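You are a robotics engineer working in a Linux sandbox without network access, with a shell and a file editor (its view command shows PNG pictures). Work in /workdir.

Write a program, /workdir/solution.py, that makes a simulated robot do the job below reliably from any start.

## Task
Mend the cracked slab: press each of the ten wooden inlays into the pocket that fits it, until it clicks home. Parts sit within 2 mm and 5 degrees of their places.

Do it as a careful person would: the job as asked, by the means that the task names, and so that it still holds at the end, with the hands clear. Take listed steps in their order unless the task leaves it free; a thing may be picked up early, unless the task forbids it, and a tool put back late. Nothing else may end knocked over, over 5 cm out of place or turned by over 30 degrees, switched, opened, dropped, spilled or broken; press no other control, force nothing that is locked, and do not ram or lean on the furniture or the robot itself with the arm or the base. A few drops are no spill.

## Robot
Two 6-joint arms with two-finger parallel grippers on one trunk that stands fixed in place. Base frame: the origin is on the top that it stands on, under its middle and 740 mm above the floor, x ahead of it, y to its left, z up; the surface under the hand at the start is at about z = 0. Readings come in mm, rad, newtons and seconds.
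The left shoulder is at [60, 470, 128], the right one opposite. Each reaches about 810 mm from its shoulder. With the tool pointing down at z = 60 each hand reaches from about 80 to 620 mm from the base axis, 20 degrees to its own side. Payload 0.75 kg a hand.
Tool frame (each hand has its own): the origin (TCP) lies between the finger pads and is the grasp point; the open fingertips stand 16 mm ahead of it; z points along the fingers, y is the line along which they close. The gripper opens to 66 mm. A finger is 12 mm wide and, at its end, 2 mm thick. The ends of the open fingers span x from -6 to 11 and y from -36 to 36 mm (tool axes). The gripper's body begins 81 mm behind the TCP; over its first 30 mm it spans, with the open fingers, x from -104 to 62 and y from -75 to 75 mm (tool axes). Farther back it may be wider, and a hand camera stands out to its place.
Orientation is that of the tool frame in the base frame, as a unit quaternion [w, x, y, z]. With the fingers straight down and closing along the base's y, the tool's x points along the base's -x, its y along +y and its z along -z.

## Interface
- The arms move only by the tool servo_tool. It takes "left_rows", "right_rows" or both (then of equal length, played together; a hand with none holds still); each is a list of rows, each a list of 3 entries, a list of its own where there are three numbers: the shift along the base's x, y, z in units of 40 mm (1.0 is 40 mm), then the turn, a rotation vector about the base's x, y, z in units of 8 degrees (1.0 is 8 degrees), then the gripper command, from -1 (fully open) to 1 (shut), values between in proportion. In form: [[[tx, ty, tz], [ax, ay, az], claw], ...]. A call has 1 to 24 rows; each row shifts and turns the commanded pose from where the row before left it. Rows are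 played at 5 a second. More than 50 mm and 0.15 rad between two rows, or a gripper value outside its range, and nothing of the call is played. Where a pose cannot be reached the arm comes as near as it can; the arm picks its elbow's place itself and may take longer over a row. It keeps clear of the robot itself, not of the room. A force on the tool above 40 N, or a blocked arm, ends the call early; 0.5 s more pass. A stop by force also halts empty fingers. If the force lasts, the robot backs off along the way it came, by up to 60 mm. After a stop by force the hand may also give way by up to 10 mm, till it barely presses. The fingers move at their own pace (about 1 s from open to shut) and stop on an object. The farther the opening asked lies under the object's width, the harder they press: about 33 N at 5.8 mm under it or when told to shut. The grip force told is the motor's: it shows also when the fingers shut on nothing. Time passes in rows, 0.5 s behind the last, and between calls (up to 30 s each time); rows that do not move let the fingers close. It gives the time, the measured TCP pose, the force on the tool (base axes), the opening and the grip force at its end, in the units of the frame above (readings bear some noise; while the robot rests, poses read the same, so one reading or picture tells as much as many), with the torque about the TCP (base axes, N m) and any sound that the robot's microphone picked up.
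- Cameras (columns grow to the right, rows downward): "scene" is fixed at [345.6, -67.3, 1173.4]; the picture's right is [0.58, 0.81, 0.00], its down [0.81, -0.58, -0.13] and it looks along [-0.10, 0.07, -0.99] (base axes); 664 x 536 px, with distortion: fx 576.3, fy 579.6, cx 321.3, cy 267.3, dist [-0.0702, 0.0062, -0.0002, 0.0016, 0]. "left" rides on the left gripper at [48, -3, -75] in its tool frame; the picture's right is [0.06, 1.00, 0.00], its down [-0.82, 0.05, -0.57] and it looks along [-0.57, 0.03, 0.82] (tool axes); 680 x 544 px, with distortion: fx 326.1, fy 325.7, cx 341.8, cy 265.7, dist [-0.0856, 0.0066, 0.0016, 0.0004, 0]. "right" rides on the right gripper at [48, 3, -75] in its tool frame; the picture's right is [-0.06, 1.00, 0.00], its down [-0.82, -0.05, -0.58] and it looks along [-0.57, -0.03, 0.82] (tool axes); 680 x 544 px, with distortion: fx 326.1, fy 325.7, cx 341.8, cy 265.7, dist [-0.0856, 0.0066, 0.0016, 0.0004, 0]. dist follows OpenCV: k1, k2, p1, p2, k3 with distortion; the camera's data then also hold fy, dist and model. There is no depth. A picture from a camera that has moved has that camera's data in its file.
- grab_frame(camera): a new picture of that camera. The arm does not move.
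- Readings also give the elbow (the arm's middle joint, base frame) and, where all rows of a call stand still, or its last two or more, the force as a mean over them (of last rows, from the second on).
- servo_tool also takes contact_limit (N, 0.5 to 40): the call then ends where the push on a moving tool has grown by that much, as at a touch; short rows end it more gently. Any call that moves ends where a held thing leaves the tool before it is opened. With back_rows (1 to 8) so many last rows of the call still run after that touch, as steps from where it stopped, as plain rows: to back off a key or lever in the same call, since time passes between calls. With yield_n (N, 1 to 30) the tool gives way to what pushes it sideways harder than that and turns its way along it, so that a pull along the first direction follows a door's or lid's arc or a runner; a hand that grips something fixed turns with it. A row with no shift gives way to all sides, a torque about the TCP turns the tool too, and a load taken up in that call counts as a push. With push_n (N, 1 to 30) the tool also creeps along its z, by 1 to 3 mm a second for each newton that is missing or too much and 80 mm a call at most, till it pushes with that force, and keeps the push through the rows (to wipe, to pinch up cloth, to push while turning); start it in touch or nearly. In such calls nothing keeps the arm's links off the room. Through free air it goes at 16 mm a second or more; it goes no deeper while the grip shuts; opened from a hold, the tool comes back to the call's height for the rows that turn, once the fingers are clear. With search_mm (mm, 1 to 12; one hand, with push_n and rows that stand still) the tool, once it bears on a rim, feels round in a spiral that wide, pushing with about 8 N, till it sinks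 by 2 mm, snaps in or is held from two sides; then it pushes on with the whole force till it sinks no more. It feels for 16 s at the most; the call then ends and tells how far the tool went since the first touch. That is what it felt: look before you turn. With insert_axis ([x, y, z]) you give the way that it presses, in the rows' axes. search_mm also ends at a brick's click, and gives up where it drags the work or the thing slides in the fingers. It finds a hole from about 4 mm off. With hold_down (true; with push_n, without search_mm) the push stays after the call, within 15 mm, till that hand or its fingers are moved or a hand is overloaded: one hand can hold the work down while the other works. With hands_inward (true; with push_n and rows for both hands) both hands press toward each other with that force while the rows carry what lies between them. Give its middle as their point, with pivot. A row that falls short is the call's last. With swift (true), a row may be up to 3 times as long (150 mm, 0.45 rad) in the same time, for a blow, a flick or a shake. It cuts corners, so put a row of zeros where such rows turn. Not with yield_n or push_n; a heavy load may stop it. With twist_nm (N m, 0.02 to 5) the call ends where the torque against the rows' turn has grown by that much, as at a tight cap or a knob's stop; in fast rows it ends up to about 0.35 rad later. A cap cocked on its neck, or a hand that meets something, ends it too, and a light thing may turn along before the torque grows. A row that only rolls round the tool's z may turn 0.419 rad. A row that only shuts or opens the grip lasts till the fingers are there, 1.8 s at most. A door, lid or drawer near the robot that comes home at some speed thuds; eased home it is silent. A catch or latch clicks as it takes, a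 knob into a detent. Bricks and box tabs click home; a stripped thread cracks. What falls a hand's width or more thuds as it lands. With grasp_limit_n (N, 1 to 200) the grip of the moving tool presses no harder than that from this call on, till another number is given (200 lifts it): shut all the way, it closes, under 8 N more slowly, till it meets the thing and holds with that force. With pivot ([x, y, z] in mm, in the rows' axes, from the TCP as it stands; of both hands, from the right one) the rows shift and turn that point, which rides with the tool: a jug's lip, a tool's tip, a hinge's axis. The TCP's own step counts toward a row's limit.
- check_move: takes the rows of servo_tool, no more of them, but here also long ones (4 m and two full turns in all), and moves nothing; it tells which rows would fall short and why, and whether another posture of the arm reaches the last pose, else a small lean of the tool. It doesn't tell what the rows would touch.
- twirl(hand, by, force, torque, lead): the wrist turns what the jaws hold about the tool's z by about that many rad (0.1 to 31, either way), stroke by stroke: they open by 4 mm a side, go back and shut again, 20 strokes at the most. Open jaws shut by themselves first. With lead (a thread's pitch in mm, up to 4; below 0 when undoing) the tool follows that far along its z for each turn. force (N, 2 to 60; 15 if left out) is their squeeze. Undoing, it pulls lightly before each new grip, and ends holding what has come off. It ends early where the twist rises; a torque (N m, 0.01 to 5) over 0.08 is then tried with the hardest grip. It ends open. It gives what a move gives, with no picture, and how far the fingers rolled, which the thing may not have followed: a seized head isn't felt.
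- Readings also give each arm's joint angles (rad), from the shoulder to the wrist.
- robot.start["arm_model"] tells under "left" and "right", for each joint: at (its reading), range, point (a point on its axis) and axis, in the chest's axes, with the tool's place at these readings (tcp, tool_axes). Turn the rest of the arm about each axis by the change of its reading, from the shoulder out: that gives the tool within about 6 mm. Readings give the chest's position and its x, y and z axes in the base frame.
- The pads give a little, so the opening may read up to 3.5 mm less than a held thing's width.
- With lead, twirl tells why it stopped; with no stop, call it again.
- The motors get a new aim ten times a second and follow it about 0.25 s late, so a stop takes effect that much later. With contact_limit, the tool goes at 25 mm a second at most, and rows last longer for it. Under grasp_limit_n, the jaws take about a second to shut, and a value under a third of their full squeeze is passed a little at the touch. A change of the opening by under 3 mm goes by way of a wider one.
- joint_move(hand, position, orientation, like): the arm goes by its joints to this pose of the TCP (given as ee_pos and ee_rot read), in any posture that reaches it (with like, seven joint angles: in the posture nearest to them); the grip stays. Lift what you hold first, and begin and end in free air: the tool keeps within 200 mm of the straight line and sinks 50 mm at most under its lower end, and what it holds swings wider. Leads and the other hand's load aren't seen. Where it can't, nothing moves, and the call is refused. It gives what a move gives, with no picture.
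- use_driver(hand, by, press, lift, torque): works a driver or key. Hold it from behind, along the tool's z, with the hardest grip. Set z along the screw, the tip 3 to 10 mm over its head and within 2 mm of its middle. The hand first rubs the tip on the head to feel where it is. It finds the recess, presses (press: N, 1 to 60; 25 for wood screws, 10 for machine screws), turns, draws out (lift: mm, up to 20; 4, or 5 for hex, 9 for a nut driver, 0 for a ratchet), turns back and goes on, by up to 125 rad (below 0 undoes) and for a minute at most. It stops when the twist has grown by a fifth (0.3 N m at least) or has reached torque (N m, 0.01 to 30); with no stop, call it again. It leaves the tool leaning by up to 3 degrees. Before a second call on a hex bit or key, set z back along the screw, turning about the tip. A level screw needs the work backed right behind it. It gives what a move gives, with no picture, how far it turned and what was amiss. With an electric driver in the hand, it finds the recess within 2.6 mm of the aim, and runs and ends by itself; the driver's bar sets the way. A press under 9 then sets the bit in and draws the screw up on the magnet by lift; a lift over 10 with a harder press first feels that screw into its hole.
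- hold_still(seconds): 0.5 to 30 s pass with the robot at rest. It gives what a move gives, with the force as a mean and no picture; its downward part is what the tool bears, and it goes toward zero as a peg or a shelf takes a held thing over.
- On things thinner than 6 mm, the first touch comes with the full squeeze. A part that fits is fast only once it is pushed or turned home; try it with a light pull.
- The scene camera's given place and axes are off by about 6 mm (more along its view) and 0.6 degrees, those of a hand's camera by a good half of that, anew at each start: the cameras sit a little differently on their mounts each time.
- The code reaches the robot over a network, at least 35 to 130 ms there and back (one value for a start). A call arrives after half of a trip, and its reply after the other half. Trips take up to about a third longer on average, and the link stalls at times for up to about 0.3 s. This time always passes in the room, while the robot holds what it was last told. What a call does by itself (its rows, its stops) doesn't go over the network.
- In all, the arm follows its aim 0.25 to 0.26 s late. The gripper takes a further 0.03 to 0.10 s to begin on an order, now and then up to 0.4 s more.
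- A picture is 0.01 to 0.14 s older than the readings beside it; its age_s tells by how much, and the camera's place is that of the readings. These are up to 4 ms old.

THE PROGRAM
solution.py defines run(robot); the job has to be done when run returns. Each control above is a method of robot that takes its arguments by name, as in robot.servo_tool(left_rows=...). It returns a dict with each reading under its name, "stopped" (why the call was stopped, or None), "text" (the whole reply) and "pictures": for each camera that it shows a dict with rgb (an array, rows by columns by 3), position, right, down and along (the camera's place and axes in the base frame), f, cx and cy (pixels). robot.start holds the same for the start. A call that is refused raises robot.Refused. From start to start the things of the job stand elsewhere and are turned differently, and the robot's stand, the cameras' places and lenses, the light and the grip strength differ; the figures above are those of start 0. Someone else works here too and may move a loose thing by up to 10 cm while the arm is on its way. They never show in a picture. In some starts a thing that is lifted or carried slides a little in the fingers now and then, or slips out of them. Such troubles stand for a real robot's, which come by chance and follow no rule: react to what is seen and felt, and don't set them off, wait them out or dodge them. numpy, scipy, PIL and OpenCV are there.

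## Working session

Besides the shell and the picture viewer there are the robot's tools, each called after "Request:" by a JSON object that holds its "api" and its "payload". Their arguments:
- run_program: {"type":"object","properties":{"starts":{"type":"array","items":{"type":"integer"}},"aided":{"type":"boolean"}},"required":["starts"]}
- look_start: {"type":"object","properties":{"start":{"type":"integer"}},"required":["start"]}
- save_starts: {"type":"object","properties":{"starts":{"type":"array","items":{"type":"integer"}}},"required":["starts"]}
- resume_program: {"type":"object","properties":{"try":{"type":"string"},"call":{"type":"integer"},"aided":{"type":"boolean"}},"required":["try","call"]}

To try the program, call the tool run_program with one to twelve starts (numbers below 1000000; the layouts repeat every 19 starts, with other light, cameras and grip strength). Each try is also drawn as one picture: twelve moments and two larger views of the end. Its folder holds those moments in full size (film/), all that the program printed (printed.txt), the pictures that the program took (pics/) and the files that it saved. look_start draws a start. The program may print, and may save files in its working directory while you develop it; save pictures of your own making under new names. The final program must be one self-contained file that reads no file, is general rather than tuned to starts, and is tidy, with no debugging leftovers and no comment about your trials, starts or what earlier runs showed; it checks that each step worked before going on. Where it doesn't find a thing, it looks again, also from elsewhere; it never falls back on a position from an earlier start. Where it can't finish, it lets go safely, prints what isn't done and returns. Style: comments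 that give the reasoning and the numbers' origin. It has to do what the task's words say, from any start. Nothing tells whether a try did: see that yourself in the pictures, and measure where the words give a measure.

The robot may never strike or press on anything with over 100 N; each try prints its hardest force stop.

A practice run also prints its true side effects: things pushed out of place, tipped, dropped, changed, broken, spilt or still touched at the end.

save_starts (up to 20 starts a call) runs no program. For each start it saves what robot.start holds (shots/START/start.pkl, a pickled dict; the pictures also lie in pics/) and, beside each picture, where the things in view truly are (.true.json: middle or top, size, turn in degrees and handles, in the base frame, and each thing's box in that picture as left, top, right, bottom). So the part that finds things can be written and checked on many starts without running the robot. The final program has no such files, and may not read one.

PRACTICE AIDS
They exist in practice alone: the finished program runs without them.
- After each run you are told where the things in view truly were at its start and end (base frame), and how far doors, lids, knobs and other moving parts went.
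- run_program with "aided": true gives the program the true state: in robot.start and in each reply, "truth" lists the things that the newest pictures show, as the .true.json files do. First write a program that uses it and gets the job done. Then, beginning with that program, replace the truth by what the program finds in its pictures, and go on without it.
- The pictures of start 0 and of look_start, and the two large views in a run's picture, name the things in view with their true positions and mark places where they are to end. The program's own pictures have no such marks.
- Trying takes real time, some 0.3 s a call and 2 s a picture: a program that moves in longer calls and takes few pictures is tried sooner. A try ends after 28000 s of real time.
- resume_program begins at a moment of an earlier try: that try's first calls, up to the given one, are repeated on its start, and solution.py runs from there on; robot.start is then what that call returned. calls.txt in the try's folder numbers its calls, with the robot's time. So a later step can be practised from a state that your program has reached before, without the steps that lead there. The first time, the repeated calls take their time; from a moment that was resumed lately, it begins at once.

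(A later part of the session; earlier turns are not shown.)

```bash
cd /workdir && cat arm.py && cat devlog.py
```

```text
from vis import *
from devlog import say, checkpoint, record

# ---------------------------------------------------------------------------
# One arm: its kinematics, the error of its readings, and its moves
# ---------------------------------------------------------------------------
JOINTS = [0, 1, 3, 4, 5, 6]    # the third entry of the readings is no joint
OPEN = 66.0
DOWN = pose(turn=(0, np.pi, 0))    # fingers down, closing along y
# How far a joint's aim may stray before friction lets it follow, from slow sweeps.
SLIDING = np.array([4.5, 9, 5, 1, 1, 3]) / 1000
STICKING = np.array([7, 13, 10, 6, 6, 8]) / 1000
JITTER = 0.001     # a joint that is moved at all stops about this far off
WRIST = np.array([0, 0, -200.0])    # where the last three axes meet, in the tool's frame
FULL_REACH = 590.0    # of the wrist: links of 306 and 300 mm, the elbow 25 degrees short of straight


class Trouble(Exception):
    """A step did not go as planned; the main loop takes stock and goes on."""


def pose_from(position, quaternion):
    w, x, y, z = quaternion
    return pose(position, Rotation.from_quat([x, y, z, w]).as_rotvec())


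def shifted(T, shift):
    return pose(shift) @ T


def backed(tool, distance):
    """The tool drawn back along its fingers."""
    return tool @ pose((0, 0, -distance))


def between(A, B, share):
    """The pose that far on the straight way from A to B."""
    T = pose(turn=share * turn_of(B @ inv(A))) @ A
    T[:3, 3] = A[:3, 3] + share * (B[:3, 3] - A[:3, 3])
    return T


def gap(A, B):
    """Shift and turn, in the base's axes, that take pose B to pose A."""
    return np.r_[A[:3, 3] - B[:3, 3], turn_of(A @ inv(B))]


class Chain:
    def __init__(self, start, side):
        model = start["arm_model"][side]
        chest = pose(start["chest position"])
        self.at = np.array(model["at"])[JOINTS]
        self.range = np.array(model["range"])[JOINTS]
        self.points = apply(chest, np.array(model["point"])[JOINTS])
        self.axes = unit(np.array(model["axis"], float)[JOINTS])
        self.tool = chest @ pose(model["tcp"], Rotation.from_matrix(np.array(model["tool_axes"]).T).as_rotvec())

    def forward(self, q):
        """The tool's pose at these joint angles, and its Jacobian."""
        turns = Rotation.from_rotvec(self.axes * (q - self.at)[:, None]).as_matrix()
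        T, points, axes = np.eye(4), [], []
        for R, point, axis in zip(turns, self.points, self.axes):
            points.append(apply(T, point))
            axes.append(T[:3, :3] @ axis)
            step = np.eye(4)
            step[:3, :3], step[:3, 3] = R, point - R @ point
            T = T @ step
        T = T @ self.tool
        return T, np.vstack([np.cross(axes, T[:3, 3] - np.array(points)).T, np.array(axes).T])

    def inverse(self, goal, q):
        """Joint angles near q that reach the goal, or None."""
        q = np.array(q, float)
        for _ in range(40):
            T, J = self.forward(q)
            step = np.linalg.solve(J + 1e-9 * np.eye(6), gap(goal, T))
            q += step * min(1, 0.4 / max(np.abs(step).max(), 1e-9))
            if np.abs(step).max() < 1e-5:
                return q
        return None


class Arm:
    # The readings' error: six joint offsets, a shift and turn in the base's axes and
    # a shift and turn in the tool's. This fits the slab's pictures to 0.3 mm, 0.1 degrees.
    ERROR_SPREAD = np.r_[np.array([2, 1, 1, 3.5, 2, 3]) * DEG, [15, 15, 6], [0.7 * DEG] * 3, [1.5] * 3, [0.5 * DEG] * 3]

    def __init__(self, robot, side):
        self.robot, self.side = robot, side
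        self.sign = 1 if side == "left" else -1
        self.chain = Chain(robot.start, side)
        self.take(robot.start)
        self.aim = self.read
        self.lead = np.zeros(6)    # how far each joint's aim is ahead of the joint
        self.grip = OPEN
        view = View(robot.start["pictures"][side])
        self.nominal_mount = inv(self.read) @ view.told
        self.mount = inv(find_mount(view, self.nominal_mount, self.opening).T)
        self.error = np.zeros(18)
        self.sightings = []
        self.held = None           # the inlay in the fingers, with its pose in the tool's frame
        self.clicked = False       # a catch has snapped in, and has not popped out since
        self.popped_at = []        # where the tool was when one popped out

    def take(self, reply):
        side = self.side
        self.reply = reply
        self.read = pose_from(reply[side + "_ee_pos"], reply[side + "_ee_rot"])
        # The pose is told more finely than the joint angles are.
        q = np.array(reply[side + "_joint angles"])[JOINTS]
        T, J = self.chain.forward(q)
        self.q = q + np.clip(np.linalg.lstsq(J, gap(self.read, T), rcond=None)[0], -0.005, 0.005)
        self.opening = reply[side + "_gripper_width"]
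        self.force = np.array(reply[side + "_wrist_force"])  # dev

    def listen(self):
        heard = " ".join(line for line in self.reply["text"].splitlines() if line.startswith("heard"))
        for sound in re.findall("snap|click|pop", heard):
            self.clicked = sound != "pop"
            if sound == "pop":
                self.popped_at.append(self.tool[:3, 3])

    @property
    def empty(self):
        return self.opening < 3

    # -- where the tool truly is

    def corrected(self, read, q, error=None):
        e = self.error if error is None else error
        T = self.chain.forward(q + e[:6])[0] @ inv(self.chain.forward(q)[0]) @ read @ pose(e[12:15], e[15:])
        T[:3, :3] = pose(turn=e[9:12])[:3, :3] @ T[:3, :3]
        return shifted(T, e[6:9])

    @property
    def tool(self):
        return self.corrected(self.read, self.q)

    def learn(self, sighting, tool):
        """Refit the readings' error with one more true pose of the tool."""
        self.sightings.append((*sighting, tool))
        noise = np.r_[[0.4] * 3, [0.12 * DEG] * 3]

        def misses(e):
            return np.concatenate([gap(self.corrected(read, q, e), seen) / noise
                                   for read, q, seen in self.sightings])

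        e = self.error
        for _ in range(3):
            r = misses(e)
            J = np.array([(misses(e + d) - r) * 1e3 for d in np.diag(self.ERROR_SPREAD) * 1e-3]).T
            weight = np.repeat(1 / (1 + (r.reshape(-1, 6) ** 2).mean(1) / 9), 6)
            step = np.linalg.solve(J.T @ (J * weight[:, None]) + np.eye(18),
                                   -J.T @ (weight * r) - e / self.ERROR_SPREAD)
            e = e + step * self.ERROR_SPREAD
        self.error = e

    @property
    def shoulder(self):
        return self.chain.points[1] + self.error[6:9]

    def joints_for(self, tool, spare=1.0):
        """Joint readings at which the tool truly has this pose; None if there are no good ones."""
        e = self.error
        T = shifted(tool, -e[6:9])
        T[:3, :3] = pose(turn=-e[9:12])[:3, :3] @ T[:3, :3]
        T = T @ inv(pose(e[12:15], e[15:]))
        out = apply(T, WRIST) - self.chain.points[1]
        seed = np.array([-self.sign * np.arctan2(out[1], out[0]), 0.3, 1.6, 0, 1.2, 0])
        seeded, J = self.chain.forward(seed)
        seed[5] = turn_of(T @ inv(seeded)) @ J[3:, 5]
        q = self.chain.inverse(T, seed)
        if q is None:
            return None
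        q = q - e[:6]
        q[5] = (q[5] + np.pi) % (2 * np.pi) - np.pi
        # Clear of the joints' stops, of a straight elbow and of a straight wrist.
        inside = (q > self.chain.range[:, 0] + 0.1 * spare) & (q < self.chain.range[:, 1] - 0.1 * spare)
        return q if inside.all() and q[2] > 0.5 * spare and q[4] > 0.35 * spare and abs(q[3]) < 1.5 else None

    def within_reach(self, tool):
        """The pose, drawn level towards the shoulder as far as need be."""
        out = apply(tool, WRIST) - self.shoulder
        excess = np.linalg.norm(out[:2]) - np.sqrt(FULL_REACH ** 2 - out[2] ** 2)
        return shifted(tool, np.r_[-max(excess, 0) * unit(out[:2]), 0])

    def way(self, tools):
        """Joint angles along the way through these poses; None if there is no such way.

        The first and last joints turn evenly and the rest goes straight, so that
        long ways bend round the shoulder and the wrist never winds past its stop.
        """
        knots = [self.q]
        for tool in tools:
            start, goal = knots[-1], self.joints_for(tool, spare=0.2)
            if goal is None:
                return None
            spin = (goal - start) * (1, 0, 0, 0, 0, 1)
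            A, B = self.chain.forward(start)[0], self.chain.forward(goal - spin)[0]
            n = int(np.linalg.norm(gap(A, B)[:3]) / 30 + np.abs(goal - start).max() / 0.15) + 1
            q = start
            for s in np.arange(1, n + 1) / n:
                q = self.chain.inverse(between(A, B, s), q)
                if q is None:
                    return None
                knots.append(q + s * spin)
        return np.array(knots)

    # -- moves

    def play(self, aims, grip=None, **options):
        """Send the aim through these poses (in the readings' frame), a row each."""
        if grip is not None:
            self.grip = grip
        claw = float(np.clip(1 - 2 * self.grip / OPEN, -1, 1))
        rows = []
        for aim in aims:
            step, self.aim = gap(aim, self.aim), aim
            # A row may be 50 mm and 0.15 rad long.
            parts = int(max(np.linalg.norm(step[:3]) / 49, np.linalg.norm(step[3:]) / 0.147)) + 1
            rows += [[(step[:3] / parts / 40).tolist(), (step[3:] / parts / (8 * DEG)).tolist(), claw]] * parts
        for first in range(0, len(rows), 24):
            self.take(self.robot.servo_tool(**{self.side + "_rows": rows[first:first + 24]}, **options))
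            self.listen()
            if self.reply["stopped"]:
                self.lead = np.zeros(6)    # after a stop the robot aims where the arm is
                if "search_mm" not in options:    # a search always tells why it ended
                    raise Trouble(self.reply["stopped"])

    def drive(self, joints, grip=None, **options):
        """Move the aims through these joint angles.

        Sag and earlier stops leave the robot's aim unknown by some millimetres, so each
        move starts afresh from the readings and from the lead that friction allows.
        """
        before, last = self.q, self.q + self.lead
        self.aim = self.chain.forward(last)[0]
        self.play([self.chain.forward(q)[0] for q in joints], grip, **options)
        if self.held and self.empty:
            raise Trouble(f"the {self.held.kind.name} has slipped out")
        for q in joints:
            self.lead, last = np.clip(self.lead + q - last, -SLIDING, SLIDING), q
        self.lead = np.where(np.abs(self.q - before) > 3 * STICKING, self.lead,
                             np.clip(last - self.q, -STICKING, STICKING))

    def follow(self, knots, grip=None, speed=35.0):
        """Move along a way at so many mm a row, with each aim leading its joint."""
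        poses = [self.chain.forward(q)[0] for q in knots]
        steps = np.array([gap(B, A) for A, B in zip(poses, poses[1:])])
        rows = np.r_[0, np.cumsum(np.maximum(np.linalg.norm(steps[:, :3], axis=1) / speed,
                                             np.linalg.norm(steps[:, 3:], axis=1) / 0.11) + 1e-6)]
        ticks = np.linspace(0, rows[-1], int(rows[-1]) + 2)
        path = np.array([np.interp(ticks, rows, column) for column in knots.T]).T
        aims, lead = [], self.lead
        for last, q in zip(path, path[1:]):
            lead = np.where(np.abs(q - last) > 0.001, np.sign(q - last) * SLIDING, lead)
            aims.append(q + lead)
        self.drive(aims + aims[-1:], grip)

    def go(self, tool, grip=None, speed=30.0):
        knots = self.way([tool])
        if knots is None:
            raise Trouble("out of reach")
        self.follow(knots, grip, speed)

    def stay(self, rows, grip=None, **options):
        self.play([self.aim] * rows, grip, **options)

    def nudge(self, miss, tolerance):
        """Take up a small miss of the tool (base axes) with as few joints as will do."""
        J = self.chain.forward(self.q)[1] / tolerance[:, None]
        miss = miss / tolerance
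        best = None
        for moving in itertools.product((False, True), repeat=6):
            moving = np.array(moving)
            step = np.zeros(6)
            # Each step comes out about a third wrong, so large ones that cancel are no use.
            A, doubt = J[:, moving], (J[:, moving] ** 2).sum(0)
            step[moving] = np.linalg.solve(A.T @ A + np.diag(0.06 * doubt), A.T @ miss)
            cost = (((miss - J @ step) ** 2).sum() + doubt @ (JITTER ** 2 + 0.06 * step[moving] ** 2)
                    + 0.3 * moving.sum())
            if best is None or cost < best[0]:
                best = cost, step
        step = best[1]
        way = np.sign(step)
        lead = np.where(way == 0, 0.6 * self.lead, way * np.maximum(way * self.lead, 0.8 * SLIDING) + 0.6 * step)
        self.drive([self.q + lead] * 2)

    def settle(self, tool, tolerance, tries=8):
        for i in range(tries):
            miss = gap(tool, self.tool)
            if (np.abs(miss) < tolerance).all():
                say('      settled',i,np.round(miss/np.r_[1,1,1,DEG,DEG,DEG],1))
                return True
            self.nudge(miss, tolerance)
        say('      unsettled',np.round(gap(tool, self.tool)/np.r_[1,1,1,DEG,DEG,DEG],1))
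        return False

    def withdraw(self, tool):
        """Leave the work. After pressing, the robot's aim lies deep, so one move may fall short."""
        tool = self.within_reach(tool)
        for _ in range(3):
            self.go(tool, speed=12)
            if self.tool[2, 3] > tool[2, 3] - 6:
                return

    def press(self, forces):
        """Press straight down, harder each time, till something clicks; then ease off."""
        for force in forces:
            if not self.clicked:
                self.push(6, force)
        self.push(3, 2)

    def push(self, rows, force, **options):
        self.stay(rows, push_n=force, insert_axis=[0, 0, -1], **options)
        say('      push', force, *options, self.tool[:3, 3], self.force, self.clicked)

    def look(self):
        view = View(self.robot.grab_frame(camera=self.side)["pictures"][self.side])
        view.blocked = view.cover([apply(inv(self.mount), s) for s in finger_solids(self.opening)], 5)
        view.sighting = (view.told @ inv(self.nominal_mount), self.q)
        view.camera = self.corrected(*view.sighting) @ self.mount
        return view
import pickle,time,numpy as np,copy,os,sys,zlib
np.set_printoptions(precision=1,suppress=True,linewidth=200)
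class Spy:
    """logs every call, appending to log.pkl"""
    def __init__(s,robot,n=0):
        s.r=robot; s.start=robot.start; s.Refused=robot.Refused; s.n=n; s.f=open('log.pkl','wb'); pickle.dump((n,'start',{},robot.start),s.f)
    def __getattr__(s,name):
        f=getattr(s.r,name)
        def call(**kw):
            r=f(**kw); s.n+=1
            pickle.dump((s.n,name,kw,r),s.f); s.f.flush()
            extra=[l for l in r['text'].split('\n') if l.startswith('heard') or 'short' in l or 'reach' in l]
            if extra or r['stopped']: print('    #%d'%s.n,r.get('clock'),r['stopped'] or '',extra)
            return r
        return call
def read_log(d):
    out=[]
    with open(d+'/log.pkl','rb') as f:
        while True:
            try: out.append(pickle.load(f))
            except EOFError: return out
def draw(v,*things,name=None,zoom=1):
    import cv2
    from vis import apply
    im=cv2.resize(v.rgb[...,::-1].astype('u1'),None,fx=zoom,fy=zoom,interpolation=cv2.INTER_CUBIC)
    for (T,e),c in zip(things,[(0,0,255),(255,255,0),(0,255,0),(255,0,255)]*3):
        px=v.project(apply(T,e.at))
        for p in px[v.shows(px)]: cv2.circle(im,(round((p[0]+.5)*zoom-.5),round((p[1]+.5)*zoom-.5)),0 if zoom<2 else 1,c,-1)
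    if name: cv2.imwrite(name,im)
    return im
def say(*a): print(*a,flush=True)
SAVE=True
def checkpoint(job):
    if not SAVE: return
    r=job.robot; job.robot=None
    for a in job.arms: a.robot=None
    with open('states.pkl','ab') as f: pickle.dump((r.n,pickle.dumps(job)),f)
    attach(job,r)
def attach(job,r):
    job.robot=r
    for a in job.arms: a.robot=r
def states(d):
    out={}
    with open(d+'/states.pkl','rb') as f:
        while True:
            try: n,b=pickle.load(f); out[n]=b
            except EOFError: return out
def record(job,what,arm,view,**kw):
    with open('records.pkl','ab') as f:
        pickle.dump(dict(n=job.robot.n,what=what,side=arm.side if arm else 'scene',opening=arm and arm.opening,mount=arm and arm.mount,camera=view.camera,slab=job.room.slab,seated=list(job.room.seated),borders=job.room.borders,**kw),f)
def records(d,what=None):
    from vis import View,inv,apply,finger_solids
    pics={n:r['pictures'] for n,name,kw,r in read_log(d) if name=='grab_frame'}
    with open(d+'/records.pkl','rb') as f:
        while True:
            try: r=pickle.load(f)
            except EOFError: return
            if what and r['what'] not in what: continue
            v=View(pics[r['n']][r['side']]); v.camera=r['camera']
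            if r['side']!='scene': v.blocked=v.cover([apply(inv(r['mount']),s) for s in finger_solids(r['opening'])],5)
            r['view']=v; yield r
class Replay:
    class Refused(Exception): pass
    def __init__(s,d): s.log=read_log(d); s.start=s.log[0][3]; s.n=s.log[0][0]; s.i=0
    def __getattr__(s,name):
        def call(**kw):
            s.i+=1; s.n+=1; assert s.log[s.i][1]==name,(s.n,name); return s.log[s.i][3]
        return call
def resume(robot,d,n,at=None):
    """the job as it stood at call n of that try"""
    job=pickle.loads(states('/workdir/runs/'+d)[n]); attach(job,Spy(robot,n)); return job
```

```bash
cd /workdir && sed -n 1,480p vis.py
```

```text
import itertools
import re
from collections import Counter
from dataclasses import dataclass
from functools import cached_property, lru_cache

import cv2
import numpy as np
from scipy.interpolate import CubicSpline
from scipy.spatial import ConvexHull
from scipy.spatial.transform import Rotation

# ---------------------------------------------------------------------------
# Rigid poses: 4 x 4 matrices, mm and rad
# ---------------------------------------------------------------------------
DEG = np.pi / 180
EX, EY, EZ = np.eye(3)


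def pose(shift=(0, 0, 0), turn=(0, 0, 0)):
    T = np.eye(4)
    T[:3, :3] = Rotation.from_rotvec(np.array(turn, float)).as_matrix()
    T[:3, 3] = shift
    return T


def inv(T):
    out = np.eye(4)
    out[:3, :3] = T[:3, :3].T
    out[:3, 3] = -T[:3, :3].T @ T[:3, 3]
    return out


def apply(T, points):
    return np.asarray(points, float) @ T[:3, :3].T + T[:3, 3]


def placed(poses, points):
    """The points under each of many poses."""
    return points @ poses[:, :3, :3].transpose(0, 2, 1) + poses[:, None, :3, 3]


def steps(limit, step):
    return np.arange(-int(limit / step), int(limit / step) + 1) * step


def poses_round(x=(0,), y=(0,), z=(0,), roll=(0,), pitch=(0,), yaw=(0,)):
    """Every combination of these shifts (mm) and turns (degrees)."""
    turns = np.array([pose(turn=np.multiply(turn, DEG)) for turn in itertools.product(roll, pitch, yaw)])
    poses = np.repeat(turns[None], len(x) * len(y) * len(z), 0)
    poses[:, :, :3, 3] = np.array(list(itertools.product(x, y, z)))[:, None]
    return poses.reshape(-1, 4, 4)


def turn_of(T):
    return Rotation.from_matrix(T[:3, :3]).as_rotvec()


def six(T):
    """Shift and rotation vector of a pose, as one vector."""
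    return np.r_[T[:3, 3], turn_of(T)]


def unit(v):
    return v / (np.linalg.norm(v, axis=-1, keepdims=True) + 1e-12)


# ---------------------------------------------------------------------------
# The drawing of the work, measured in rectified hand-camera pictures
# ---------------------------------------------------------------------------
INLAY_HEIGHT = 22.0
CHAMFER = 1.0
SLAB_TOP = 30.0
SLAB_HALF_LENGTH = 220.0
POCKET_DEPTH = 12.0
PROUD = INLAY_HEIGHT - POCKET_DEPTH
PLAY = 0.3            # between an inlay and its pocket, on each side


@dataclass(frozen=True)
class Kind:
    """An inlay's shape, and its pocket's middle on the slab (x across, y along)."""
    name: str
    length: float
    width: float
    waist: float      # 0 for a round inlay
    pocket: tuple

    @property
    def round(self):
        return self.waist == 0

    def outline(self, grow=0.0):
        """Corners of the outline, anticlockwise, with the length along x."""
        if self.round:
            a = np.arange(40) * np.pi / 20
            return (self.width / 2 + grow) * np.c_[np.cos(a), np.sin(a)]
        slope = (self.width - self.waist) / self.length
        side = grow * np.hypot(1, slope)
        x, y, w = self.length / 2 + grow, self.width / 2 + side + slope * grow, self.waist / 2 + side
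        return np.array([[x, y], [0, w], [-x, y], [-x, -y], [0, -w], [x, -y]])


KINDS = [
    Kind("butterfly 40", 40, 19.2, 7.9, (1.3, -128.0)),
    Kind("butterfly 56", 56, 20.2, 8.3, (2.1, -80.0)),
    Kind("butterfly 72", 72, 30.2, 12.5, (11.5, -28.0)),
    Kind("butterfly 48", 48, 24.2, 9.9, (-3.9, 23.85)),
    Kind("butterfly 80", 80, 23.3, 9.6, (-4.7, 75.75)),
    Kind("butterfly 64", 64, 27.3, 11.2, (-12.1, 129.7)),
    Kind("butterfly 88", 88, 31.3, 12.8, (3.9, 184.7)),
    Kind("round 22", 22, 22, 0, (-40.7, -175.95)),
    Kind("round 30", 30, 30, 0, (41.1, -181.95)),
    Kind("round 16", 16, 16, 0, (63.1, 21.8)),
]

# Borders of the pale sapwood bands (x at even steps from y = -220 to 220), with
# the way towards the pale side, and those of the blue crack (y = -156 to 220).
BAND_BORDERS = [
    (1, [-93.8, -96.1, -97.6, -97.8, -96.1, -93.8, -91.6, -90.5, -90.0, -89.8, -88.7,
         -86.9, -85.6, -85.8, -87.6, -90.3, -92.6, -93.7, -93.7, -94.3, -95.1]),
    (-1, [86.9, 87.7, 88.1, 88.2, 89.5, 91.6, 94.3, 96.0, 96.1, 94.8, 93.0,
          91.8, 91.2, 90.9, 90.0, 87.8, 85.5, 83.8, 83.9, 85.6, 87.6]),
]
BAND_WIDTH = 10.0
CRACK_BORDERS = [
    (1, [-5.9, -1.5, 0.5, 0.3, -0.1, 0.8, 4.2, 7.8, 10.2, 9.2, 4.5, -0.6, -6.2,
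         -7.6, -7.4, -7.2, -6.9, -10.4, -12.6, -14.5, -13.1, -7.4, -2.9, 3.1, 3.7, 2.8]),
    (-1, [-3.8, 0.5, 2.4, 2.3, 1.8, 3.2, 6.1, 10.5, 12.8, 11.9, 8.1, 1.8, -1.9,
          -4.4, -3.8, -2.2, -3.5, -4.9, -8.7, -9.7, -7.4, -3.3, 4.2, 7.5, 10.1, 9.1]),
]

# Mixes of red, green and blue that grow across an edge.
REDDER = (1.0, 0.0, 0.0)
BRIGHTER = (0.4, 0.4, 0.2)
BLUER = (-0.7, 0.0, 0.7)
GREENER = (-0.8, 0.8, 0.0)
ANY_CHANGE = (0.0, 0.0, 0.0)


@dataclass
class Edges:
    """Points on a thing's edges, in its own frame."""
    at: np.ndarray
    along: np.ndarray
    across: np.ndarray    # towards the side where the colour mix is greater
    mix: np.ndarray
    blur: np.ndarray      # how unsure the edge's place is, in pixels

    @staticmethod
    def make(at, along, across, mix, blur=0.3):
        at = np.asarray(at, float)
        wide = [np.broadcast_to(np.asarray(v, float), at.shape) for v in (along, across, mix)]
        return Edges(at, *wide, np.full(len(at), blur))

    @staticmethod
    def line(a, b, across, mix, step=2.0, margin=1.5, blur=0.3):
        a, b = np.asarray(a, float), np.asarray(b, float)
        length = np.linalg.norm(b - a)
        s = np.linspace(margin, length - margin, max(2, int((length - 2 * margin) / step) + 1))
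        return Edges.make(a + s[:, None] * unit(b - a), unit(b - a), across, mix, blur)

    @staticmethod
    def join(parts):
        return Edges(*(np.concatenate(column) for column in zip(*(vars(p).values() for p in parts))))

    def pick(self, which):
        return Edges(*(column[which] for column in vars(self).values()))

    def moved(self, T):
        R = T[:3, :3].T
        return Edges(apply(T, self.at), self.along @ R, self.across @ R, self.mix, self.blur)


def lifted(xy, z):
    return np.c_[xy, np.full(len(xy), float(z))]


def rim(kind, grow, z, mix, step=2.0, blur=0.3):
    """The outline of an inlay or pocket at one height; 'across' points outward."""
    if kind.round:
        radius = kind.width / 2 + grow
        a = np.linspace(0, 2 * np.pi, int(2 * np.pi * radius / min(step, 1.5)), endpoint=False)
        out = lifted(np.c_[np.cos(a), np.sin(a)], 0)
        return Edges.make(radius * out + (0, 0, z), np.cross((0, 0, 1), out), out, mix, blur)
    corners = lifted(kind.outline(grow), z)
    return Edges.join([Edges.line(a, b, unit(np.cross(b - a, (0, 0, 1))), mix, step, blur=blur)
                       for a, b in zip(corners, np.roll(corners, -1, 0))])


def curve(knots, y0, y1, y, side, mix, blur):
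    spline = CubicSpline(np.linspace(y0, y1, len(knots)), knots)
    along = unit(lifted(np.c_[spline(y, 1), np.ones(len(y))], 0))
    return Edges.make(lifted(np.c_[spline(y), y], 0), along, side * np.cross(along, (0, 0, 1)), mix, blur)


def slab_edges(eye, filled=()):
    """Lines on the slab's top, which is the plane z = 0 of the slab's frame."""
    parts = [rim(k, PLAY, 0, REDDER).moved(pose((*k.pocket, 0))) for k in KINDS if k not in filled]
    y = np.arange(-215, 216, 4.0)
    for side, knots in BAND_BORDERS:
        parts.append(curve(knots, -220, 220, y, side, REDDER, 0.5))
        parts.append(curve(np.add(knots, side * BAND_WIDTH), -220, 220, y, -side, BRIGHTER, 1.5))
    y = np.array([v for v in np.arange(-150, 218, 2.5)
                  if all(abs(v - k.pocket[1]) > k.waist / 2 + 3 for k in KINDS if not k.round)])
    parts += [curve(knots, -156, 220, y, side, BLUER, 0.4) for side, knots in CRACK_BORDERS]
    for side in (-1, 1):
        # From beyond the end, its sawn face shows, and the green begins at its foot.
        end = side * SLAB_HALF_LENGTH
        z = 0 if side * eye[1] < SLAB_HALF_LENGTH else -SLAB_TOP
        parts.append(Edges.line((-82, end, z), (76, end, z), (0, side, 0), GREENER, 3.0, blur=0.5))
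    return Edges.join(parts)


# ---------------------------------------------------------------------------
# Pictures, and fitting a thing's edges to them
# ---------------------------------------------------------------------------
class View:
    ray_tables = {}

    def __init__(self, picture):
        self.rgb = np.asarray(picture["rgb"]).astype(np.float32)
        self.focal = np.array([picture["f"], picture.get("fy", picture["f"])], float)
        self.middle = np.array([picture["cx"], picture["cy"]], float)
        self.dist = np.asarray(picture.get("dist", np.zeros(5)), float)
        self.told = np.eye(4)     # the camera's pose as the robot reckons it
        self.told[:3, :3] = Rotation.from_matrix(
            np.array([picture[axis] for axis in ("right", "down", "along")]).T).as_matrix()
        self.told[:3, 3] = picture["position"]
        self.camera = self.told   # the best knowledge of that pose
        self.blocked = np.zeros(self.rgb.shape[:2], np.uint8)

    def project(self, points):
        """Pixels of points given in the camera's frame."""
        k1, k2, p1, p2, k3 = self.dist
        z = np.maximum(points[..., 2], 1.0)
        x, y = points[..., 0] / z, points[..., 1] / z
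        r2 = np.minimum(x * x + y * y, 3.5)    # the lens model holds no farther out
        k = 1 + r2 * (k1 + r2 * (k2 + r2 * k3))
        return np.stack([x * k + 2 * p1 * x * y + p2 * (r2 + 2 * x * x),
                         y * k + 2 * p2 * x * y + p1 * (r2 + 2 * y * y)], -1) * self.focal + self.middle

    def pixels(self, points):
        """Pixels of points given in the base frame."""
        return self.project(apply(inv(self.camera), points))

    @cached_property
    def rays(self):
        """Each pixel's line of sight in the camera's frame; worked out once for a lens."""
        lens = (*self.focal, *self.middle, *self.dist)
        if lens not in self.ray_tables:
            seen = (np.dstack(np.indices(self.blocked.shape)[::-1]) - self.middle) / self.focal
            ray = np.dstack([seen, np.ones(self.blocked.shape)])
            for _ in range(8):
                ray[..., :2] += seen - (self.project(ray) - self.middle) / self.focal
            self.ray_tables[lens] = ray.astype(np.float32)
        return self.ray_tables[lens]

    def ground(self, z):
        """For each pixel, the x and y where its line of sight meets a level plane."""
        rays = self.rays @ self.camera[:3, :3].T.astype(np.float32)
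        return self.camera[:2, 3] + rays[..., :2] * (z - self.camera[2, 3]) / np.minimum(rays[..., 2:], -1e-3)

    def plan(self, image, middle, z, half, step=1.0):
        """A square of the picture as seen from above: rows along x, columns along y."""
        ticks = np.arange(-half, half + step / 2, step)
        x, y = np.meshgrid(middle[0] + ticks, middle[1] + ticks, indexing="ij")
        pixels = self.pixels(np.dstack([x, y, np.full_like(x, z)])).astype(np.float32)
        return cv2.remap(image.astype(np.float32), pixels, None, cv2.INTER_LINEAR)

    @cached_property
    def colours(self):
        """Where the green table shows, and how much each pixel looks like wood.

        The table's own colour serves as white balance. Against it the woods reach
        0.3 to 0.6, or half of that in shade, and the grey robot stays under 0.1.
        """
        smooth = cv2.GaussianBlur(self.rgb, (0, 0), 0.8) + 4
        green = cv2.GaussianBlur(np.log(smooth) @ np.float32([-1, 2, -1]), (0, 0), 1)
        r, g, b = np.moveaxis(smooth - 4, -1, 0)
        glaring = (r > 248) & (r > g - 2) & (b < r - 25)    # pale wood, with its red cut off at white
        lit = (g > 51) & ~glaring
        table = lit & (green > np.percentile(green[lit], 92) - 0.15)
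        r, g, b = np.moveaxis(smooth / np.median(smooth[table], 0), -1, 0)
        return table, np.maximum(r - g - 0.6 * np.maximum(b - g, 0), np.where(glaring, 0.3, -1))

    def shows(self, pixels, blocked=None, border=5):
        h, w = self.blocked.shape
        u, v = np.moveaxis(np.rint(np.clip(pixels, -1, 9999)).astype(int), -1, 0)
        inside = (u >= border) & (u < w - border) & (v >= border) & (v < h - border)
        mask = self.blocked if blocked is None else blocked
        return inside & (mask[np.clip(v, 0, h - 1), np.clip(u, 0, w - 1)] == 0)

    def cover(self, solids, margin=0):
        """Mask of the pixels that convex solids (corners in the camera's frame) take up."""
        mask = np.zeros_like(self.blocked)
        for corners in solids:
            flat = (corners[:, :2] / np.maximum(corners[:, 2:], 1.0)).astype(np.float32)
            hull = cv2.convexHull(flat)[:, 0]
            t = np.linspace(0, 1, 8, endpoint=False)[:, None]
            border = np.concatenate([a + t * (b - a) for a, b in zip(hull, np.roll(hull, -1, 0))])
            pixels = np.clip(self.project(lifted(border, 1)), -3000, 3000)
            cv2.fillPoly(mask, [np.rint(pixels * 8).astype(np.int32)], 1, shift=3)
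        if margin:
            mask = cv2.dilate(mask, cv2.getStructuringElement(cv2.MORPH_ELLIPSE, (2 * margin + 1,) * 2))
        return mask

    def lines(self, edges, T):
        """Mask of the pixels on and next to a thing's edges."""
        mask = np.zeros_like(self.blocked)
        ends = self.project(apply(T, np.stack([edges.at - 2 * edges.along, edges.at + 2 * edges.along], 1)))
        cv2.polylines(mask, list(np.rint(np.clip(ends, -3000, 3000)).astype(np.int32)), False, 1, 5)
        return mask

    def trace(self, edges, T):
        """Pixels of the edge points, and the picture's direction across each edge."""
        pixels = self.project(apply(T, edges.at))
        along = unit(self.project(apply(T, edges.at + 0.1 * edges.along)) - pixels)
        normal = along[:, ::-1] * (1, -1)
        side = self.project(apply(T, edges.at + 0.1 * edges.across)) - pixels
        return pixels, normal * np.where((side * normal).sum(1) < 0, -1, 1)[:, None]

    def seek(self, pixels, normal, mix, reach):
        """Distance along each normal to the edge that shows there, and its contrast."""
        s = np.arange(-reach - 1.5, reach + 1.6, 0.5)
        t = np.arange(-2, 3.0)
        grid = (pixels[:, None, None] + s[None, :, None, None] * normal[:, None, None]
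                + t[None, None, :, None] * (normal[:, ::-1] * (1, -1))[:, None, None])
        grid = grid.reshape(len(pixels), -1, 2).astype(np.float32)
        profile = cv2.remap(self.rgb, grid, None, cv2.INTER_CUBIC, borderMode=cv2.BORDER_REPLICATE)
        profile = profile.reshape(len(pixels), len(s), len(t), 3).mean(2)
        step = profile[:, 4:] - profile[:, :-4]
        slope = np.where(mix.any(1)[:, None], (step * mix[:, None]).sum(2),
                         np.linalg.norm(step, axis=2) / 1.5)
        s = s[3:-3]
        before, here, after = slope[:, :-2], slope[:, 1:-1], slope[:, 2:]
        # Of the peaks, a strong one near the expected place wins.
        merit = np.where((here >= before) & (here > after), here, 0) / (1 + (s / reach) ** 2)
        i, k = np.arange(len(pixels)), merit.argmax(1)
        a, b, c = before[i, k], here[i, k], after[i, k]
        shift = np.clip(0.25 * (a - c) / np.minimum(a - 2 * b + c, -1e-6), -0.25, 0.25)
        return s[k] + shift, np.where(merit[i, k] > 0, b, 0)


@dataclass
class Fit:
    T: np.ndarray         # the thing's pose in the camera's frame
    share: float          # of the edge points in view, those that lie on an edge
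    count: int            # the number of these
    cov: np.ndarray       # of a shift and turn in the thing's own frame


def carried(T):
    """Takes a small shift and turn, given in a frame T, to the frame that T is given in."""
    R = T[:3, :3]
    out = np.zeros((6, 6))
    out[:3, :3] = out[3:, 3:] = R
    out[:3, 3:] = np.cross(T[:3, 3], R.T).T
    return out


def spread(mm, degrees):
    """Covariance of a shift and a turn with these standard deviations."""
    return np.diag(np.r_[np.broadcast_to(mm, 3), np.broadcast_to(degrees, 3) * DEG] ** 2)


def fit_edges(view, edges_at, T, prior, prior_cov, reach, blocked=None):
    """Move a thing from the pose T until its edges lie on those in the picture.

    The edges are sought within so many pixels at first, and ever nearer as the pose
    comes to rest. The prior pose (with its covariance in the thing's frame) decides
    what they leave open.
    """
    prior_info = np.linalg.inv(prior_cov)
    rounds = 0
    while True:
        edges = edges_at(T)
        edges = edges.pick(view.shows(view.project(apply(T, edges.at)), blocked))
        if len(edges.at) < 8:
            return Fit(T, 0.0, 0, prior_cov)
        stride = len(edges.at) // 300 + 1 if reach > 3 else 1
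        edges = edges.pick(slice(None, None, stride))
        pixels, normal = view.trace(edges, T)
        distance, contrast = view.seek(pixels, normal, edges.mix, reach)
        found = pixels + distance[:, None] * normal
        trust = np.clip((contrast - 2.5) / 8, 0, 1)    # grain alone reaches about 3 levels

        def miss(T):
            return ((found - view.project(apply(T, edges.at))) * normal).sum(1)

        for _ in range(3):
            r = miss(T)
            J = np.array([(r - miss(T @ pose(d[:3], d[3:]))) / d.sum()
                          for d in np.diag([1e-2] * 3 + [1e-4] * 3)]).T
            # Neighbouring points share their errors, so each counts as a third.
            scale = np.maximum(edges.blur * 1.5, reach / 4)
            weight = stride * trust / (1 + (r / scale) ** 2) / edges.blur ** 2 / 3
            info = J.T @ (J * weight[:, None]) + prior_info
            step = np.linalg.solve(info, J.T @ (weight * r) + prior_info @ six(inv(T) @ prior))
            T = T @ pose(step[:3], step[3:])
        rounds += 1
        if rounds == 4 or np.percentile(np.abs(miss(T) - distance), 95) < reach / 10:
            if reach <= 1.5:
                good = (np.abs(miss(T)) < 0.5 + edges.blur) & (trust > 0.1)
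                return Fit(T, float(good.mean()), int(good.sum()), np.linalg.inv(info))
            reach, rounds = max(reach * 0.55, 1.5), 0


def best_guesses(view, edges, guesses, blur, keep, blocked=None, weigh=None):
    """Of many poses, those that lay the edges along steps of the right colour."""
    smooth = cv2.GaussianBlur(view.rgb, (0, 0), blur)
    gx, gy = (cv2.Sobel(smooth, cv2.CV_32F, *d, ksize=3) * blur / 8 for d in ((1, 0), (0, 1)))
    h, w = view.blocked.shape
    guesses = np.asarray(guesses)
    signed = edges.mix.any(1)
    scores = []
    for poses in np.array_split(guesses, len(guesses) // 300 + 1):
        pixels = view.project(placed(poses, edges.at))
        normal = unit(view.project(placed(poses, edges.at + edges.along)) - pixels)[..., ::-1] * (1, -1)
        if signed.any():
            side = view.project(placed(poses, edges.at + edges.across)) - pixels
            normal *= np.sign((side * normal).sum(-1, keepdims=True))
        u = np.clip(np.rint(pixels[..., 0]), 0, w - 1).astype(int)
        v = np.clip(np.rint(pixels[..., 1]), 0, h - 1).astype(int)
        across = gx[v, u] * normal[..., :1] + gy[v, u] * normal[..., 1:]
        along = gx[v, u] * normal[..., 1:] - gy[v, u] * normal[..., :1]
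        a = np.where(signed, (across * edges.mix).sum(-1), np.linalg.norm(across, axis=-1))
        b = np.where(signed, np.abs((along * edges.mix).sum(-1)), np.linalg.norm(along, axis=-1))
        weight = view.shows(pixels, blocked) * (1 if weigh is None else weigh(poses))
        scores.append((weight * (a - b) / (np.hypot(a, b) + 4)).sum(1))
    return guesses[np.argsort(-np.concatenate(scores))[:keep]]


def walls_of(corners):
    """The planes that bound a convex solid."""
    return np.unique(ConvexHull(corners).equations.round(6), axis=0)


def hides(solids, points, eye, grow):
    """Which points are hidden from the eye by convex solids (as walls), grown by so much."""
    hidden = np.zeros(len(points), bool)
    for walls in solids:
        depth = points @ walls[:, :3].T + walls[:, 3] - grow
        rate = (eye - points) @ walls[:, :3].T
        t = -depth / np.where(np.abs(rate) < 1e-9, 1e-9, rate)
        hidden |= np.maximum(np.where(rate < 0, t, 0).max(1), 0) < np.where(rate >= 0, t, 1).min(1)
    return hidden


# ---------------------------------------------------------------------------
# The fingers, as the hand's camera sees them
# ---------------------------------------------------------------------------
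TIP = np.array([2.8, 0.0, 16.0])    # the middle between the fingertips, in the tool's frame


def finger_edges(opening):
    """Each finger's three straight borders, fitted to pictures at two openings."""
    parts = []
    for side in (-1, 1):
        def at(x, out, z):
            return x, side * (opening / 2 + out), z
        parts += [Edges.line(at(7.65, 2.4, 16), at(15.9, 18.9, -24), (0, 0, 1), BRIGHTER, 2.5),
                  Edges.line(at(7.65, 0, 16), at(-2.1, 0, 16), (0, -side, 0), BRIGHTER, 0.7, 2.0),
                  Edges.line(at(-2.1, 0, 16), at(-20.5, 5.1, -34), (0, -side, 0), BRIGHTER, 3.0, 2.5)]
    return Edges.join(parts)


def finger_solids(opening):
    """Convex hulls round the fingers and their roots, in the tool's frame."""
    blade = [(7.65, 0, 16), (7.65, 2.4, 16), (-2.1, 0, 16), (-2.1, 2.4, 16),
             (22.5, 32, -56), (22.5, 4, -56), (-32, 8.3, -65), (-32, 35, -65)]
    root = [(x, y, z) for x, z in ((24, -40), (31, -52), (31, -72), (-32, -72)) for y in (5, 45)]
    return [(np.array(solid) + (0, opening / 2, 0)) * (1, side, 1)
            for solid in (blade, root) for side in (-1, 1)]


def find_mount(view, nominal, opening):
    """The camera's true pose on the hand, from where the fingers show."""
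    edges = finger_edges(opening)
    shifts = itertools.product(np.arange(-12, 12.1, 2), repeat=3)
```

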